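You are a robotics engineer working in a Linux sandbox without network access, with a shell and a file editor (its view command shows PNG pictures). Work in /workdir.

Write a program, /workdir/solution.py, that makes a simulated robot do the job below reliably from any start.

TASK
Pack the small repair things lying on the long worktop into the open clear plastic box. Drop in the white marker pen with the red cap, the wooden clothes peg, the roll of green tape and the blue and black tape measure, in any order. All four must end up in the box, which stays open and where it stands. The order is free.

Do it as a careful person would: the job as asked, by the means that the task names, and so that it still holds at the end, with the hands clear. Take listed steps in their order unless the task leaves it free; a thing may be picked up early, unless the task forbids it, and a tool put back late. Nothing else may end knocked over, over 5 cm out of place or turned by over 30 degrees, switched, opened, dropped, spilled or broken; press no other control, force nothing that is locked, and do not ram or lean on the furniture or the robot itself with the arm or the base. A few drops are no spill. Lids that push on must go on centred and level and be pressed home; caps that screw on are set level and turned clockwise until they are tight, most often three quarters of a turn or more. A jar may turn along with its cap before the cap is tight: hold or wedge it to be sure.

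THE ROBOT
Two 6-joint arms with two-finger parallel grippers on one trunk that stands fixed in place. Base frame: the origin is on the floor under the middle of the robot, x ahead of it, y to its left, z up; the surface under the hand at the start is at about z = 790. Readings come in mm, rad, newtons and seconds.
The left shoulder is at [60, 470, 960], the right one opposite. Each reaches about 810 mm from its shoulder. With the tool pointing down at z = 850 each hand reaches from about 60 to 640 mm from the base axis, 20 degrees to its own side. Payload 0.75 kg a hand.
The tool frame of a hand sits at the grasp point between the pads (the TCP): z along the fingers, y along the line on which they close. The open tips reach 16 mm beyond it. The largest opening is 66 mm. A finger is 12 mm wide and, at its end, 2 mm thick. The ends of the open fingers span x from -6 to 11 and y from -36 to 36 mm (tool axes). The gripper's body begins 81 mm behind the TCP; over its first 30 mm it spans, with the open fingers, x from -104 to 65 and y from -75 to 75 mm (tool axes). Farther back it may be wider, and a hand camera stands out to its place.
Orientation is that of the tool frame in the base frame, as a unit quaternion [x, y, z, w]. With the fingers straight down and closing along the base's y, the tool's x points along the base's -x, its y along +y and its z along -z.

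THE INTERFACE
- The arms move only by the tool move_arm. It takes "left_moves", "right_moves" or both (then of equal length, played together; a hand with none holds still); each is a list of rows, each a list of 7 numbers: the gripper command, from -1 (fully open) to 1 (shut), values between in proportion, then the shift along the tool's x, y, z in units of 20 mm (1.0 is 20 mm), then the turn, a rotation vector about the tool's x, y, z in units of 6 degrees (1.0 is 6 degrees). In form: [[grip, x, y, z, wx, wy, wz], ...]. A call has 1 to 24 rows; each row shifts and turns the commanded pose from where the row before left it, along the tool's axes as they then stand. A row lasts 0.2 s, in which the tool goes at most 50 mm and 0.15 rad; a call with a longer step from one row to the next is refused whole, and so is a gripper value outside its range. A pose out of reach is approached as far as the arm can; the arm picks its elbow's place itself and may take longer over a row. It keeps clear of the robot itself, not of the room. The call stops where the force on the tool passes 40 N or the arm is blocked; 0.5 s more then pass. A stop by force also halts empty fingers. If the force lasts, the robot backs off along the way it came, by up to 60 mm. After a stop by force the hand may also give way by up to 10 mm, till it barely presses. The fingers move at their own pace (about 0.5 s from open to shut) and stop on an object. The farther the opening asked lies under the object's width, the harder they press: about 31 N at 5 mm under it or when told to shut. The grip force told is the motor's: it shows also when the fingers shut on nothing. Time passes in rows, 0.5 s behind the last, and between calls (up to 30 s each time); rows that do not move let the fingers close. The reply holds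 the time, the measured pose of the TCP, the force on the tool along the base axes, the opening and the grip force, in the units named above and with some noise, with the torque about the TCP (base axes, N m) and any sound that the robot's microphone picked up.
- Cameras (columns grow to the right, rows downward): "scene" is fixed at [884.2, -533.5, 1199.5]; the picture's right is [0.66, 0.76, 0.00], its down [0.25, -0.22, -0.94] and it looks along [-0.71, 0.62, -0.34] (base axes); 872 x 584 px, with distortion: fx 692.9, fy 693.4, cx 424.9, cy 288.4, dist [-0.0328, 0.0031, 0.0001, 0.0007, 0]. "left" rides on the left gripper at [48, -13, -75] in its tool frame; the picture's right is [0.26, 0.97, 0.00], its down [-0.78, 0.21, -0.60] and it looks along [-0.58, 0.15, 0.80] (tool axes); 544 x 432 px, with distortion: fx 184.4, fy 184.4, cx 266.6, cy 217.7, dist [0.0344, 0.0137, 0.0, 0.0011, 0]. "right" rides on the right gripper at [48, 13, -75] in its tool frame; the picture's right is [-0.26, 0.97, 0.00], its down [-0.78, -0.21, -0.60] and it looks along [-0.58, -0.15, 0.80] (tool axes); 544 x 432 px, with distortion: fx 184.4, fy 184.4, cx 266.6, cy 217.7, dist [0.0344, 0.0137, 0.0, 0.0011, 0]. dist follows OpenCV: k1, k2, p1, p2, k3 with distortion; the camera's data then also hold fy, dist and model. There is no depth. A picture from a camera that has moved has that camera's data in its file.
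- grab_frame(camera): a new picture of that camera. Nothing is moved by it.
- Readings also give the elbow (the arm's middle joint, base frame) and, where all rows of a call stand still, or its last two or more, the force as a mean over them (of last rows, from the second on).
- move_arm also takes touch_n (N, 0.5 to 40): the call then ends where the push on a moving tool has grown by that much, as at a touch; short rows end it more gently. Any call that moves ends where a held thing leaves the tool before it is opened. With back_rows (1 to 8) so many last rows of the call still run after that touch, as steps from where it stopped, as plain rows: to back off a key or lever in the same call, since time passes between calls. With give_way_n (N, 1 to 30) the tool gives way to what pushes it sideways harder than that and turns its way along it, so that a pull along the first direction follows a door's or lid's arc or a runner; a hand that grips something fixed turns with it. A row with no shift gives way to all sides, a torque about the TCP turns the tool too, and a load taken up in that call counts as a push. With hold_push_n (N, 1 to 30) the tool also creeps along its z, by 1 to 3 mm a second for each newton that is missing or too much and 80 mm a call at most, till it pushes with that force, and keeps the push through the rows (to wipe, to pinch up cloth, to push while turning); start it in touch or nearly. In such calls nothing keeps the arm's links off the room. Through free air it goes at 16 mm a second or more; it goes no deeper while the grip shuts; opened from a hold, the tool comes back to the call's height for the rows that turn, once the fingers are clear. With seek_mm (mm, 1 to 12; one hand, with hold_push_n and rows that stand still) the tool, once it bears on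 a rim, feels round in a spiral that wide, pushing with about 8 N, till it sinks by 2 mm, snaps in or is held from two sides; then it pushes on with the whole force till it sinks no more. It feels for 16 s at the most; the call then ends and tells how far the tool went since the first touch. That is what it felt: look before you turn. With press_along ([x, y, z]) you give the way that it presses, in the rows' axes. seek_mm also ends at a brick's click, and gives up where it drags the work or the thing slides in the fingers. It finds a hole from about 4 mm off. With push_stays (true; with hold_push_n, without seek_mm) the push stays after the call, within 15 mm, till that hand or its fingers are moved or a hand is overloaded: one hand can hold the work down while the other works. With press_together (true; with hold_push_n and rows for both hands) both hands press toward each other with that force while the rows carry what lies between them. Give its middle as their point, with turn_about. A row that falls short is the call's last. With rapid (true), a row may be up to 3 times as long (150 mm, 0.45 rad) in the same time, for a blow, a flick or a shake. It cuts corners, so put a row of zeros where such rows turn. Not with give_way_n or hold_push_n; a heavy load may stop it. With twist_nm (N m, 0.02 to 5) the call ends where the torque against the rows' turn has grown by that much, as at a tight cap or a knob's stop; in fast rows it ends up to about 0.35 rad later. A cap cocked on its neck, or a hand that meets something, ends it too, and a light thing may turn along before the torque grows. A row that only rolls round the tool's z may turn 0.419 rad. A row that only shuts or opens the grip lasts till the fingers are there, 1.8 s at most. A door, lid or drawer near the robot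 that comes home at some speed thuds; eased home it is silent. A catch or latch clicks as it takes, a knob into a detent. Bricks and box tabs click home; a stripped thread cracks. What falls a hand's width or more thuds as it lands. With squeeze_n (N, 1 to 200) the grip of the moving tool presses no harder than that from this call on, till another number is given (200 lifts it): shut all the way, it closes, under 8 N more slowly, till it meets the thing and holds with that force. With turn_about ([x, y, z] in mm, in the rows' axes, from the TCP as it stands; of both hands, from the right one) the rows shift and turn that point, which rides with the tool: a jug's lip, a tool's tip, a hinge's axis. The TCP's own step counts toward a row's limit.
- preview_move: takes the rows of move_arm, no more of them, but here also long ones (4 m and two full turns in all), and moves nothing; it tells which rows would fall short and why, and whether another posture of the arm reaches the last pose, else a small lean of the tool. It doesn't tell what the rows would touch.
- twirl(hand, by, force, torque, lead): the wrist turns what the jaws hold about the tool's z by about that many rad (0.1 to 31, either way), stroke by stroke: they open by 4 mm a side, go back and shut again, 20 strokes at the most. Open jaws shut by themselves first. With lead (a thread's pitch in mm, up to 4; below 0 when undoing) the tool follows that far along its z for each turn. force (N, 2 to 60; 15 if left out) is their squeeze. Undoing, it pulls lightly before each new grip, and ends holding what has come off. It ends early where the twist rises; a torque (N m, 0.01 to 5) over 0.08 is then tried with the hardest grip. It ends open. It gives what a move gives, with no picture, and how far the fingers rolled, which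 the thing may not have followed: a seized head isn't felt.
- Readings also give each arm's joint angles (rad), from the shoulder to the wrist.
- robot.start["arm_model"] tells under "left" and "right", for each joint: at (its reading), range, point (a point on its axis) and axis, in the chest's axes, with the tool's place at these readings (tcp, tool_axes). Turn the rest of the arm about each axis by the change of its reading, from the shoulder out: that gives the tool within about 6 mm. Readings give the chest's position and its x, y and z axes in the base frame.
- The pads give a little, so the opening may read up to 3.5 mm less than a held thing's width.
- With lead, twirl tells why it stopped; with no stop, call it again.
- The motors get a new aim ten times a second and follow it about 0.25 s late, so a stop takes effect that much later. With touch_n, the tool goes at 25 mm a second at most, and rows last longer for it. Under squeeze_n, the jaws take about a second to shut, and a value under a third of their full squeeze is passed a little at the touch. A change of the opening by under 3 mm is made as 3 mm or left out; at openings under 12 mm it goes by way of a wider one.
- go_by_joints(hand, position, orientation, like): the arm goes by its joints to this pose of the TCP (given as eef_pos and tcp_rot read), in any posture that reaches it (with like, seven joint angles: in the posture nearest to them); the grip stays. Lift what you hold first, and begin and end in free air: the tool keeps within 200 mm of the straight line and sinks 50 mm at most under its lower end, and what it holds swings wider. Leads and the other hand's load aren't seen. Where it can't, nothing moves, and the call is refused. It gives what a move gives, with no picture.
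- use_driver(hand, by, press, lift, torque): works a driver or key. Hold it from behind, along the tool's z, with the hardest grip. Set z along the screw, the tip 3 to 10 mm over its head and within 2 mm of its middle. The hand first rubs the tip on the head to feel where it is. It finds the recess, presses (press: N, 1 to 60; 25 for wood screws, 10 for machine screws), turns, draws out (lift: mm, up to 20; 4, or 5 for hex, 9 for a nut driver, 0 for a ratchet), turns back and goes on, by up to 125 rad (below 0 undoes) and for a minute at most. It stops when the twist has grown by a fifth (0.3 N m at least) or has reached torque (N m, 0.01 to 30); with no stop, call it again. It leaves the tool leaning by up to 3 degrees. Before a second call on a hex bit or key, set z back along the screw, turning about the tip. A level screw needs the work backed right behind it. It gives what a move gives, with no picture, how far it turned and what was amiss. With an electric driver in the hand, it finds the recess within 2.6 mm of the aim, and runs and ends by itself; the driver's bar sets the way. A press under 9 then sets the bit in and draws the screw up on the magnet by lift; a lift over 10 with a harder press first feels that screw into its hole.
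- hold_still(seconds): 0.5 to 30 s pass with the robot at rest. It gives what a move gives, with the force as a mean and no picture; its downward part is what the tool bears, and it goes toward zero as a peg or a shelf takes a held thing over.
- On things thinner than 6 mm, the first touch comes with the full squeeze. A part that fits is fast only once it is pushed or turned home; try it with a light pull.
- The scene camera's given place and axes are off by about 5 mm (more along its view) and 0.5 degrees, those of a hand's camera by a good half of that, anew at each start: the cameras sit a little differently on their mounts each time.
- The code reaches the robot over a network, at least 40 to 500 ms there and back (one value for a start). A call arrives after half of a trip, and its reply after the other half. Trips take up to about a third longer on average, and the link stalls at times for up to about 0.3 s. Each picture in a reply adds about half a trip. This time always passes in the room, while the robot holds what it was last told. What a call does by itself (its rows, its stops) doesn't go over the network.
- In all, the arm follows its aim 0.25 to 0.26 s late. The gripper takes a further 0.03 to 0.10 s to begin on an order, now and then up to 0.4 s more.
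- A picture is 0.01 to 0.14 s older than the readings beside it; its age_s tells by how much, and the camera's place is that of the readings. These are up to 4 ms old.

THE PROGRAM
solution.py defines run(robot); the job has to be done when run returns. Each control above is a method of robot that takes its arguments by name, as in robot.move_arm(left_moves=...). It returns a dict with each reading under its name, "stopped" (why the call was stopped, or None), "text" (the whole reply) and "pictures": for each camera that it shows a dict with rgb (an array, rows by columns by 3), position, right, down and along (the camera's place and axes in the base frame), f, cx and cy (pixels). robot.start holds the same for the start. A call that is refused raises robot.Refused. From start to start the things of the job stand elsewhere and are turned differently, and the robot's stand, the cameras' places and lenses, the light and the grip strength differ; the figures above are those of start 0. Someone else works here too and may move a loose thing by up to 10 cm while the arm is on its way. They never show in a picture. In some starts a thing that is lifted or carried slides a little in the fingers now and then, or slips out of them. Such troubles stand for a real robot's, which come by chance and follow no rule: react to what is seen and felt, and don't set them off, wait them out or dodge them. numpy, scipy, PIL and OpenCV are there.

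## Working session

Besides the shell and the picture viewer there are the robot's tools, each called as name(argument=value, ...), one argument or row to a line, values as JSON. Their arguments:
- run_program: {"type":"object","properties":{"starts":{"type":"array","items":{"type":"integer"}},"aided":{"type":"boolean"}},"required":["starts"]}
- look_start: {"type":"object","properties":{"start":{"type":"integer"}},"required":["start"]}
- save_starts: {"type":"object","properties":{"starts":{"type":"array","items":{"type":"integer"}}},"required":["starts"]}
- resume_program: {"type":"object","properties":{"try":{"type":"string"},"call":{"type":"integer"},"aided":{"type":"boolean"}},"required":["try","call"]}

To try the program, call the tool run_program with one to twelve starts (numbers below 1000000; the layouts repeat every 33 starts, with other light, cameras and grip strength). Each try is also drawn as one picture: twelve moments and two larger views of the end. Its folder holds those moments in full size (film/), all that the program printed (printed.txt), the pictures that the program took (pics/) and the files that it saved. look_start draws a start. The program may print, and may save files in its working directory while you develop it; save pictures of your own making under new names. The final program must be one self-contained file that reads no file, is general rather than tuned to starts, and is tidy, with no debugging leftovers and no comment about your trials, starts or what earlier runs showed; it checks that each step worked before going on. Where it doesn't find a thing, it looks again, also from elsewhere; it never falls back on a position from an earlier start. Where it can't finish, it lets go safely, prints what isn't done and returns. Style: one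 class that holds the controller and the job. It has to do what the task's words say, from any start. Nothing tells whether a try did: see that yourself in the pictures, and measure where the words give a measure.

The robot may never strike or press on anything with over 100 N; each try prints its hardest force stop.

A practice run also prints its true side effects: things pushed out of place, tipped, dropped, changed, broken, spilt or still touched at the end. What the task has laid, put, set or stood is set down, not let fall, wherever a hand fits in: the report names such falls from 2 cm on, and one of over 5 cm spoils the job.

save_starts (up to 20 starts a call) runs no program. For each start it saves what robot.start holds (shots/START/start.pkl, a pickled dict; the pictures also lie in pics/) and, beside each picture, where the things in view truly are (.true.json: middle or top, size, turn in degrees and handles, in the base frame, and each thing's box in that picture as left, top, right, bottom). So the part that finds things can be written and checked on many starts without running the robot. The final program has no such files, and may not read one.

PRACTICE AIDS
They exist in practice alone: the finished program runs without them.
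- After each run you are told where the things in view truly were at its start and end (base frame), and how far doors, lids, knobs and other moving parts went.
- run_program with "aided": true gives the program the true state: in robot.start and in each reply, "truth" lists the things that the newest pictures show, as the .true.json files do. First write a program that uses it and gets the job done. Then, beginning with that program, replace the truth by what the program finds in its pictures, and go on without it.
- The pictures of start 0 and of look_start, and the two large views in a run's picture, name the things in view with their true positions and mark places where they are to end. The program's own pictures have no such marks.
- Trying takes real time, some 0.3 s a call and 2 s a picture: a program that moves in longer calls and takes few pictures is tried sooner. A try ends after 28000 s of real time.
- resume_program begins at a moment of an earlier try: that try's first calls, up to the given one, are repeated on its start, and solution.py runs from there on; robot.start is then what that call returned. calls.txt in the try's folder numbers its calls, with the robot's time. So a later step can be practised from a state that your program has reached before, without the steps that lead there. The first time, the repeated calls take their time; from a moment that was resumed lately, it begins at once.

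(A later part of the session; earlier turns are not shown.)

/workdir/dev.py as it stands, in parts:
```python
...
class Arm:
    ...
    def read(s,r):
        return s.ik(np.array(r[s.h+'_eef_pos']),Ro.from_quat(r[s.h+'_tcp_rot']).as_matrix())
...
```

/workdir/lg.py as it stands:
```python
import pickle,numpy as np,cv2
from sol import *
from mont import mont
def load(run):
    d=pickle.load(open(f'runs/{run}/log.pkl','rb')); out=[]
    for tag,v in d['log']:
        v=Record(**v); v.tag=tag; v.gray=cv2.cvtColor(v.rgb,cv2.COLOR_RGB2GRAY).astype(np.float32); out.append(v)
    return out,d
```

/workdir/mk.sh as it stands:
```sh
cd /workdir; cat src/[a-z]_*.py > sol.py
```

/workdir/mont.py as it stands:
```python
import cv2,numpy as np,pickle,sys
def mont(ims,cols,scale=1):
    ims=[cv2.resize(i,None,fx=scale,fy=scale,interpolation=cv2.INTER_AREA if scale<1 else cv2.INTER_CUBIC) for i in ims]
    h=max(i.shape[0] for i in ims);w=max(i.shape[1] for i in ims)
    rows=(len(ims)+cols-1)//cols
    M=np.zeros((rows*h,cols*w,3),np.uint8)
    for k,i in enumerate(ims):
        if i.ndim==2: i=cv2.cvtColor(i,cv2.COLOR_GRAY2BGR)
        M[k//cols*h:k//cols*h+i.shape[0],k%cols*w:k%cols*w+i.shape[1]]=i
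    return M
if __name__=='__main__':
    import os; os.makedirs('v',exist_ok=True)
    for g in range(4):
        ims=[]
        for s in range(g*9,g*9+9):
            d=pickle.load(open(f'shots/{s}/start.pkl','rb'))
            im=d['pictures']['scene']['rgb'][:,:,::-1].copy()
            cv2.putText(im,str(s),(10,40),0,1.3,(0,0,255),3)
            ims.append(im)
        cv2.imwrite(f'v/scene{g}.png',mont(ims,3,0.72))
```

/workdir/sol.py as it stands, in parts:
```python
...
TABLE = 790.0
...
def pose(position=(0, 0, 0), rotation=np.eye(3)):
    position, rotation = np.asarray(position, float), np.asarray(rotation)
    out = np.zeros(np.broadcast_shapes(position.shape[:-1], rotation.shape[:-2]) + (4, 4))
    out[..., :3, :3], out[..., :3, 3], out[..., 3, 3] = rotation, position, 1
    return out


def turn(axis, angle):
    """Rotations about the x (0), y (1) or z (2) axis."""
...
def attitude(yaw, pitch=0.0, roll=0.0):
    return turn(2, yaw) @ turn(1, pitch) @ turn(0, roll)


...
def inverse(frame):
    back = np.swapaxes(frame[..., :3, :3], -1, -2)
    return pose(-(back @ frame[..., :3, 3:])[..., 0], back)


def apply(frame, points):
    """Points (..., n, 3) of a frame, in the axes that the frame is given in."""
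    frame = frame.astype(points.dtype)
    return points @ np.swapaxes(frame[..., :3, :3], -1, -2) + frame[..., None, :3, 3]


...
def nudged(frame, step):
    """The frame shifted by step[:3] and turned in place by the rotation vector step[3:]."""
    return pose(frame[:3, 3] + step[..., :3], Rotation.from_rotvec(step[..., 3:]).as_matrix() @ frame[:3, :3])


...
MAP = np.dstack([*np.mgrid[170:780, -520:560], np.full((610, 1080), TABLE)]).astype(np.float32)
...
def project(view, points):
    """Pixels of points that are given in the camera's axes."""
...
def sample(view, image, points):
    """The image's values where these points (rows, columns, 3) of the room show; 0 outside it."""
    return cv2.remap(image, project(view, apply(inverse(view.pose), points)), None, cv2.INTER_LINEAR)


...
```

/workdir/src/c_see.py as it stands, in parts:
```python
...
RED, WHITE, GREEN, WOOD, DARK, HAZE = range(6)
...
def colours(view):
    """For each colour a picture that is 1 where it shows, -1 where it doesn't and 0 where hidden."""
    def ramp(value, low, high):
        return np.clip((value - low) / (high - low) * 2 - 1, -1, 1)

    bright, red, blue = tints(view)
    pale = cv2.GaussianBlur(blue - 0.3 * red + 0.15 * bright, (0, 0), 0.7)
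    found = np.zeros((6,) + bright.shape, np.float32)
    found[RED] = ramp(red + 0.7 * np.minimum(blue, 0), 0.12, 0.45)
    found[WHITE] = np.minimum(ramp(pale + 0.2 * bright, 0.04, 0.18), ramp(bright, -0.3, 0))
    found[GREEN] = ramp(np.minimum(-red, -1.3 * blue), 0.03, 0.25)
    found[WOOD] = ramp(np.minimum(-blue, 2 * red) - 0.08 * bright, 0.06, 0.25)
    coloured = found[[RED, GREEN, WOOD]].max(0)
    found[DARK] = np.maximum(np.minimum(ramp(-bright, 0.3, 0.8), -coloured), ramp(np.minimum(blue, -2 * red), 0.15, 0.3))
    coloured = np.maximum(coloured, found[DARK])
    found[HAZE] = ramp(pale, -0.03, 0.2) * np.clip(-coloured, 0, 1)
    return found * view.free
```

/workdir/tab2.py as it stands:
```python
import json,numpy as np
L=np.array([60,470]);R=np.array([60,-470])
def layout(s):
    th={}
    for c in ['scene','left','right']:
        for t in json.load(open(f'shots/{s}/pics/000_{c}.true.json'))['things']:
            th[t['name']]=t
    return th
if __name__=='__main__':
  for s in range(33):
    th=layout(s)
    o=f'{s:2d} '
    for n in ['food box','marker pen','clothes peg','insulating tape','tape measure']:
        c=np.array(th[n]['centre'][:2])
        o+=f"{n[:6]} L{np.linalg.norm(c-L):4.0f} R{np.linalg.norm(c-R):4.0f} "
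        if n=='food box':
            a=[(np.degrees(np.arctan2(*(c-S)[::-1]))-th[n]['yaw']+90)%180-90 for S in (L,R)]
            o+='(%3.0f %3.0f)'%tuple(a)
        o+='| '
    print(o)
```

View /workdir/v/a.png

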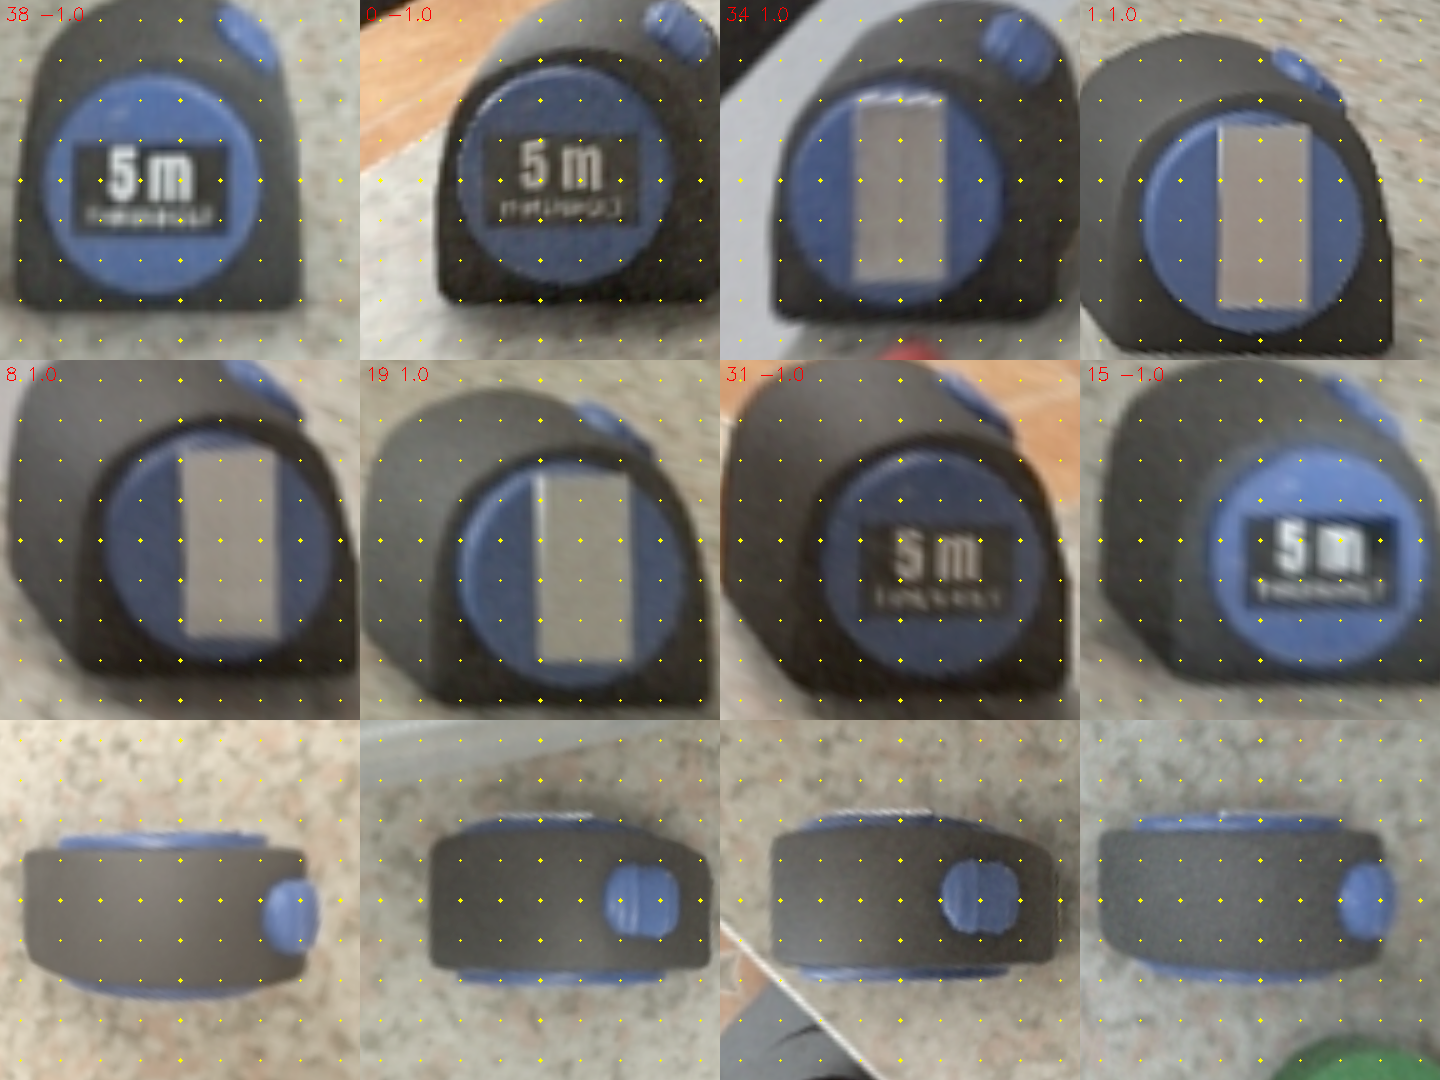

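View /workdir/v/b.png

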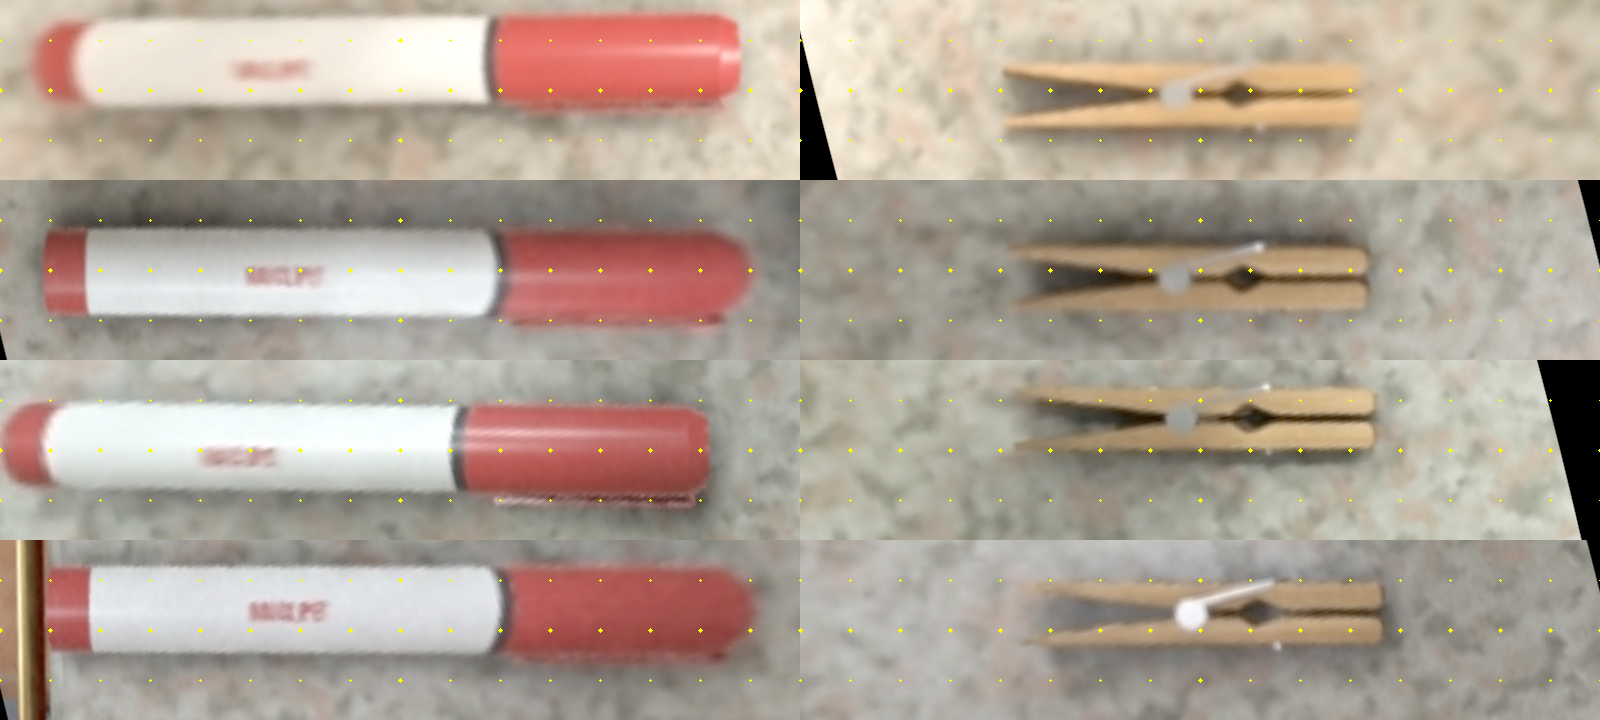

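```bash
cd /workdir; python - <<'E'
s=open('src/c_see.py').read()
s=s.replace("found[WOOD] = ramp(np.minimum(-blue, 2 * red) - 0.08 * bright, 0.06, 0.25)","found[WOOD] = np.minimum(ramp(np.minimum(-blue, 2 * red) - 0.08 * bright, 0.06, 0.25), ramp(bright, -1.5, -1.1))")
s=s.replace("ramp(-bright, 0.3, 0.8)","ramp(-bright, 0.4, 0.85)")
s+='''# ------------------------------------------------------------------------------------------ things

RANDOM = np.random.default_rng(0)
RIM = 61.0


def both(a, b):
    """The signed distance to where two solids overlap, from the distances to each."""
    return np.hypot(np.maximum(a, 0), np.maximum(b, 0)) + np.minimum(np.maximum(a, b), 0)


def opening(x, y):
    """The signed distance to the inner edge of the box's rim, seen from above."""
    return both(np.abs(x) - 55.5, np.abs(y) - 19.5) - 21


def distance(solid, points):
    return solid(points[..., 0], points[..., 1], points[..., 2])


def normals(solid, points):
    slope = np.stack([distance(solid, points + step) - distance(solid, points - step) for step in 0.5 * np.eye(3)], -1)
    return (slope / (np.linalg.norm(slope, axis=-1, keepdims=True) + 1e-9)).astype(np.float32)


def model(name, solid, half, colour, **more):
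    """A thing: its signed distance, points spread over its skin, and marks that pictures are tested at.

    The marks count for the thing's colour on its skin, and against it on two shells around it.
    """
    cloud = RANDOM.uniform(-1, 1, (60000, 3)).astype(np.float32) * np.add(half, 1, dtype=np.float32)
    cloud = cloud[np.abs(distance(solid, cloud)) < 0.7]
    gaps, chosen = np.full(len(cloud), np.inf), [0]
    while len(chosen) < 240:
        gaps = np.minimum(gaps, np.linalg.norm(cloud - cloud[chosen[-1]], axis=1))
        chosen.append(gaps.argmax())
    skin = cloud[chosen]
    outward = normals(solid, skin)
    skin -= outward * distance(solid, skin)[:, None]
    shades = np.broadcast_to(colour(*skin.T), len(skin))
    marks = []
    for shade in np.unique(shades):
        points, out = skin[shades == shade], outward[shades == shade]
        shells = np.concatenate([points - 0.5 * out, points + 2.5 * out, points[::2] + 8 * out[::2]])
        weights = np.repeat([1.0, -0.5, -1.0], [len(points), len(points), len(points[::2])]) / len(skin)
        marks.append((shade, shells, weights.astype(np.float32)))
    return Record(name=name, solid=solid, half=np.array(half), skin=skin, marks=marks, **more)


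MARKER = model("marker pen", lambda x, y, z: both(np.hypot(y, z) - 8.8, np.abs(x) - 67.5), (67.5, 9, 9),
               lambda x, y, z: np.where((x > 19) | (x < -60), RED, WHITE), height=9.0)
MEASURE = model("tape measure",
                lambda x, y, z: both(both(np.hypot(x, np.maximum(z, 0)) - 33.5, -33 - z), np.abs(y) - 14.5),
                (34, 15, 34), lambda x, y, z: DARK, height=33.0)
PEG = model("clothes peg", lambda x, y, z: both(both(np.abs(x) - 36, np.abs(y) - 6), np.abs(z) - 5), (36, 6, 5),
            lambda x, y, z: WOOD, height=5.0)
ROLL = model("roll of tape", lambda x, y, z: both(np.abs(np.hypot(x, y) - 25) - 6, np.abs(z) - 9.5), (31, 31, 9.5),
             lambda x, y, z: GREEN, height=9.5)
BOX = model("box", lambda x, y, z: both(np.abs(opening(x, y) - 2.25) - 2.25, np.abs(z) - 1.5), (81, 45, 2),
            lambda x, y, z: HAZE, height=RIM - 1.5)


def minimise(cost, centre, spread, rounds=12, count=160):
    """Cross-entropy search; gives the best trial and its cost."""
    centre, shape = np.array(centre, float), np.diag(np.square(spread, dtype=float))
    best = centre
    for _ in range(rounds):
        trials = RANDOM.multivariate_normal(centre, shape, count, check_valid="ignore")
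        trials[0], trials[1] = best, centre
        costs = cost(trials)
        elite = trials[np.argsort(costs)[:count // 7]]
        best, centre, shape = elite[0], elite.mean(0), 0.75 * np.cov(elite.T) + 0.25 * shape
    return best, costs.min()


def evidence(thing, views, frames):
    """How well the pictures show the thing at each of these poses; a clear view gives about 1."""
    total = np.zeros(len(frames))
    for view in views:
        seen = inverse(view.pose) @ frames
        for shade, points, weights in thing.marks:
            total += cv2.remap(view.colours[shade], project(view, apply(seen, points)), None, cv2.INTER_LINEAR) @ weights
    return total


def visible(thing, view, frame):
    """The share of the thing that lies in the picture and clear of the fingers."""
    return sample(view, view.free, apply(frame, thing.skin)[None]).mean()


def fit(thing, views, guess, spread):
    """The pose near the guess that suits the pictures best, and its evidence per clear view."""
    views = [view for view in views if visible(thing, view, guess) > 0.1]

    def frames(steps):
        return nudged(guess, steps)

    step, cost = minimise(lambda steps: -evidence(thing, views, frames(steps)), np.zeros(6), spread)
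    frame = frames(step)
    return frame, -cost / max(0.5, sum(visible(thing, view, frame) for view in views))


def candidates(thing, views, rest, count=3):
    """Likely poses of a thing that lies like `rest`, from the views merged at its height."""
    level = MAP[::2, ::2] + np.float32([0, 0, rest[2, 3] - TABLE])
    cover = sum(sample(view, view.free * np.float32(1), level) for view in views) + 1
    merged = [sum(sample(view, view.colours[shade] + view.free, level) for view in views) / cover
              for shade, _, _ in thing.marks]
    turns = pose(rotation=turn(2, np.arange(36) * np.pi / 18) @ rest[:3, :3])
    scores = np.zeros((len(turns),) + cover.shape, np.float32)
    for score, frame in zip(scores, turns):
        for image, (_, points, weights) in zip(merged, thing.marks):
            kernel = np.zeros((101, 101), np.float32)
            np.add.at(kernel, tuple(np.round(apply(frame, points)[:, :2] / 2 + 50).astype(int).T), weights)
            score += cv2.filter2D(image, -1, cv2.GaussianBlur(kernel, (0, 0), 0.7))
    peaks = scores.max(0)
    for _ in range(count):
        i, j = np.unravel_index(peaks.argmax(), peaks.shape)
        yield pose(level[i, j]) @ turns[scores[:, i, j].argmax()]
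        cv2.circle(peaks, (int(j), int(i)), 20, -np.inf, -1)


'''
open('src/c_see.py','w').write(s)
E
sh mk.sh; cat > ft.py <<'E'
from lg import *
from tab2 import layout
import glob,time
N={'marker pen':MARKER,'tape measure':MEASURE,'clothes peg':PEG,'insulating tape':ROLL,'food box':BOX}
def yaw(F): return np.degrees(np.arctan2(F[1,0],F[0,0]))
for r in sorted(glob.glob('runs/00[89]_*')):
    V,d=load(r[5:]); L=layout(int(r.split('start')[1]))
    for v in V: v.colours=colours(v)
    out=[];t0=time.time()
    for n,T in N.items():
        res=[fit(T,V[:10],c,(5,5,0,0,0,.15)) for c in candidates(T,V[:10],pose((0,0,TABLE+T.height)))]
        res.sort(key=lambda a:-a[1]); F=res[0][0]
        per=360 if T is MARKER else 180
        dy=lambda F:((yaw(F)-L[n]['yaw']+per/2)%per-per/2)*(T is not ROLL)
        s=f"{n[:6]} {res[0][1]:.2f}/{res[1][1]:.2f} {(F[:2,3]-L[n]['centre'][:2]).round(1)} {dy(F):.0f}"
        G,sc=fit(T,V[:10],F,(3,3,5,.1,.1,.05)); s+=f' free dz {G[2,3]-F[2,3]:.1f} |'
        for v in V[10:]:
            if v.tag==n:
                G,sc=fit(T,[v],F,(5,5,0,0,0,.1)); s+=f" {sc:.2f} {(G-F)[:2,3].round(1)} {dy(G):.0f};"
        out.append(s)
    print(r,round(time.time()-t0,1)); print('\n'.join('   '+o for o in out))
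E
python ft.py
```

```text
runs/008_start0 4.6
   marker 0.72/0.44 [-2.4 -5.5] 0 free dz -0.6 | 0.74 [0.5 0.2] 0; 0.72 [0.4 0.3] 1;
   tape m 0.39/0.36 [-125.1  -11.2] 59 free dz 14.2 | 0.00 [0. 0.] 59; 0.00 [0. 0.] 59;
   clothe 0.71/0.61 [-1.5 -3.6] 0 free dz -0.0 | 0.80 [1.1 1. ] 0; 0.86 [1.3 1.6] 1;
   insula 0.76/0.21 [ 1.3 -2.1] 0 free dz 1.2 | 0.77 [-0.4  0.1] 0; 0.70 [ 3.1 -0.2] 0;
   food b 0.21/0.08 [-4.9 -2.5] -0 free dz -2.1 | 0.20 [ 0.3 -0.7] 0; 0.17 [-0.6 -1.3] 2;
runs/008_start1 5.1
   marker 0.71/0.45 [1.  3.8] -0 free dz -0.1 | 0.80 [-0.6 -1.2] -1; 0.76 [-1.  -1.7] -1;
   tape m 0.44/0.38 [-53.6 -44.4] -72 free dz 0.4 |
   clothe 0.75/0.53 [0.5 3.5] -0 free dz -2.9 | 0.87 [0.1 0.1] 0; 0.93 [-0.2  0.1] 0;
   insula 0.74/0.23 [0.2 2.4] -0 free dz 6.9 | 0.78 [-0.2  0.2] -0; 0.71 [-0.2  0.1] 0;
   food b 0.24/0.13 [-2.4  2.6] -0 free dz -2.3 | 0.23 [1.  0.3] 1; 0.29 [1.1 0.5] -1;
runs/009_start12 5.0
   marker 0.73/0.48 [-3.5 -4.9] -1 free dz 0.5 | 0.77 [-0.4 -0.3] -1; 0.74 [-0.3 -0.2] -1;
   tape m 0.56/0.56 [-1.1 -6.2] -1 free dz 5.1 | 0.75 [-5.9  0.7] 1; 0.71 [-5.5  0.6] 4;
   clothe 0.76/0.60 [-2.4 -5.6] -0 free dz -0.4 | 0.90 [ 1.  -0.4] -1; 0.98 [ 0.9 -0.6] -0;
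   insula 0.73/0.24 [-2.4 -5.8] -0 free dz 6.6 | 0.77 [0.4 1.6] -0; 0.71 [2.  2.9] -0;
   food b 0.25/0.12 [-4.2 -4.8] -1 free dz -2.5 | 0.20 [ 1.4 -0.7] -0; 0.18 [2.  9.5] -0;
runs/009_start14 4.6
   marker 0.63/0.35 [-1.6 -1.7] 1 free dz -0.7 | 0.79 [-0.8 -0. ] -0; 0.80 [-1.   0.1] 0;
   tape m 0.46/0.39 [-234.4  222.5] -39 free dz 1.5 |
   clothe 0.71/0.49 [-3.6 -2.8] 0 free dz -2.4 | 0.90 [0.9 1.2] 0; 0.96 [0.2 1.1] 0;
   insula 0.69/0.21 [-2.5  0.3] -0 free dz 5.4 | 0.82 [-0.2  1.1] -0; 0.73 [-0.4  0.5] 0;
   food b 0.18/0.14 [-6.5 -0.7] 0 free dz -2.2 | 0.19 [-4.2  0.8] -0; 0.16 [ 2.8 -0.2] 0;
runs/009_start16 5.5
   marker 0.75/0.47 [1.3 1.7] -1 free dz -0.6 | 0.78 [-0.1 -0.2] -1; 0.80 [-0.5 -0.4] -0;
   tape m 0.41/0.33 [16.8  2.5] 40 free dz -13.4 | 0.40 [-4.6  2.1] 30; 0.44 [-6.1  0.9] 30;
   clothe 0.83/0.51 [1.9 1. ] 1 free dz -2.2 |
   insula 0.70/0.25 [ 3.8 -0.1] -0 free dz 3.5 | 0.80 [-0.8 -0.2] -0; 0.76 [-1.  -0.5] -0;
   food b 0.19/0.13 [-0.2  0.6] -1 free dz -2.9 | 0.22 [1.7 1.2] 1; 0.24 [-1.4 -0.7] 0;
runs/009_start19 4.4
   marker 0.83/0.48 [0.2 1.6] -0 free dz -0.1 | 0.84 [-0.1  0.5] -1; 0.89 [ 0.9 -0.7] -1;
   tape m 0.55/0.48 [-157.3   16.2] -51 free dz -12.6 |
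   clothe 0.74/0.47 [ 0.4 -0.1] 0 free dz -0.8 |
   insula 0.64/0.20 [ 1.4 -5.2] -0 free dz 3.4 | 0.72 [-2.9  3. ] -0; 0.65 [-2.2  3. ] -0;
   food b 0.24/0.15 [-2.2 -0.7] -1 free dz -2.0 | 0.25 [-0.5  0.7] -1; 0.21 [-0.2 -1.1] 1;
runs/009_start21 4.9
   marker 0.85/0.56 [ 0.6 -1.2] -0 free dz 0.7 | 0.79 [ 0.2 -0.8] -1; 0.81 [ 0.4 -1.8] -0;
   tape m 0.50/0.48 [-135.7  -41.1] -61 free dz -10.9 | 0.18 [-14.7 -18.1] -76; 0.13 [13.2  3.3] -74;
   clothe 0.62/0.44 [ 0.7 -1.8] 0 free dz -0.4 | 0.73 [0.7 0.1] -0; 0.81 [-0.8  0.2] -0;
   insula 0.76/0.18 [ 1.7 -0.9] -0 free dz 3.5 | 0.79 [0.3 1.1] -0; 0.69 [1.4 3.3] -0;
   food b 0.27/0.17 [-2.4 -0.6] -1 free dz -1.9 | 0.33 [ 0.8 -0.1] -2; 0.39 [0.2 0.8] 1;
runs/009_start29 4.1
   marker 0.75/0.51 [-2.2  3.6] -0 free dz -0.0 | 0.82 [ 1.1 -0.1] -0; 0.84 [ 0.7 -0. ] -1;
   tape m 0.47/0.46 [-130.4 -359. ] -74 free dz 8.3 | 0.00 [0. 0.] -74; 0.00 [0. 0.] -74;
   clothe 0.70/0.47 [-2.1  2.4] 1 free dz 0.1 | 0.74 [-0.6 -1.2] 0; 0.88 [-0.4 -0.9] 0;
   insula 0.69/0.20 [-1.6  2.3] 0 free dz 5.0 | 0.73 [0.3 1. ] 0; 0.68 [0.8 0.9] 0;
   food b 0.26/0.16 [-3.2  3.1] -0 free dz -3.5 | 0.27 [ 0.4 -0.9] -1; 0.25 [0.4 0. ] 1;
runs/009_start31 4.2
   marker 0.76/0.51 [-0.4 -2.6] -0 free dz -0.3 | 0.77 [ 1.3 -1. ] -0; 0.82 [ 0.5 -0.3] -0;
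   tape m 0.52/0.40 [ 0.8 -2.1] -0 free dz 3.9 | 0.74 [-4.2 -0. ] 1; 0.73 [-5.1 -0.1] 2;
   clothe 0.78/0.51 [-2.8 -3. ] 1 free dz -3.6 | 0.75 [ 2.6 -2.1] -0; 0.82 [ 2.4 -3.8] 0;
   insula 0.66/0.22 [ 2.  -2.1] 0 free dz 4.3 | 0.81 [-1.   0.8] 0; 0.71 [-1.6  0.7] 0;
   food b 0.20/0.17 [-303.5  617.9] -70 free dz -2.7 | 0.00 [0. 0.] -70; 0.00 [0. 0.] -70;
runs/009_start8 4.7
   marker 0.79/0.47 [-0.3  2.9] -0 free dz -0.5 | 0.88 [-0.1 -0.3] -1; 0.92 [-0.6 -0.1] -1;
   tape m 0.53/0.32 [-96.2 -22.6] 18 free dz 4.4 |
   clothe 0.80/0.53 [-1.8  1.8] 1 free dz -2.4 | 0.80 [ 1.8 -0.3] 0; 0.83 [ 1.6 -0.8] 0;
   insula 0.73/0.22 [0.3 1.9] -0 free dz 6.6 | 0.82 [-0.2  1.4] -0; 0.77 [-0.1  0.3] -0;
   food b 0.21/0.15 [-2.2  3.1] 0 free dz -2.4 | 0.25 [ 1.  -0.2] 0; 0.23 [ 0.  -0.5] 1;
```

```bash
cd /workdir; cat >> lg.py <<'E'
def overlay(v,T,F,shade=None,half=70,k=2.5,col=(0,255,255)):
    c=project(v,apply(inverse(v.pose),F[None,:3,3]))[0]
    px=project(v,apply(inverse(v.pose)@F,T.skin))
    half=max(half,np.abs(px-c).max()*1.15); half=min(half,200); k=175/half
    M=np.array([[k,0,175-k*c[0]],[0,k,175-k*c[1]]],np.float32)
    src=v.rgb[:,:,::-1] if shade is None else cv2.cvtColor((v.colours[shade]*127+128).astype(np.uint8),cv2.COLOR_GRAY2BGR)
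    im=cv2.warpAffine(np.ascontiguousarray(src),M,(350,350),flags=cv2.INTER_CUBIC)
    for q in px*k+M[:,2]: cv2.circle(im,(int(q[0]),int(q[1])),1,col if shade is None else (0,0,255),-1)
    return im
E
python - <<'E'
from lg import *
from tab2 import layout
ims=[]
for r,off in (('009_start12',(-2.5,-5.5)),('009_start31',(0,-2.5))):
    V,d=load(r); t=layout(int(r.split('start')[1]))['tape measure']
    F=pose(np.add(t['centre'],(*off,0)),attitude(np.radians(t['yaw'])))
    for v in V: v.colours=colours(v)
    vs=[v for v in V if visible(MEASURE,v,F)>0.6]; vs=vs[:2]+[v for v in V if v.tag=='tape measure']
    ims+=[overlay(v,MEASURE,F,half=40) for v in vs]+[overlay(v,MEASURE,F,DARK,half=40) for v in vs]
cv2.imwrite('v/a.png',mont(ims,4))
E
```

```text
(no output)
```

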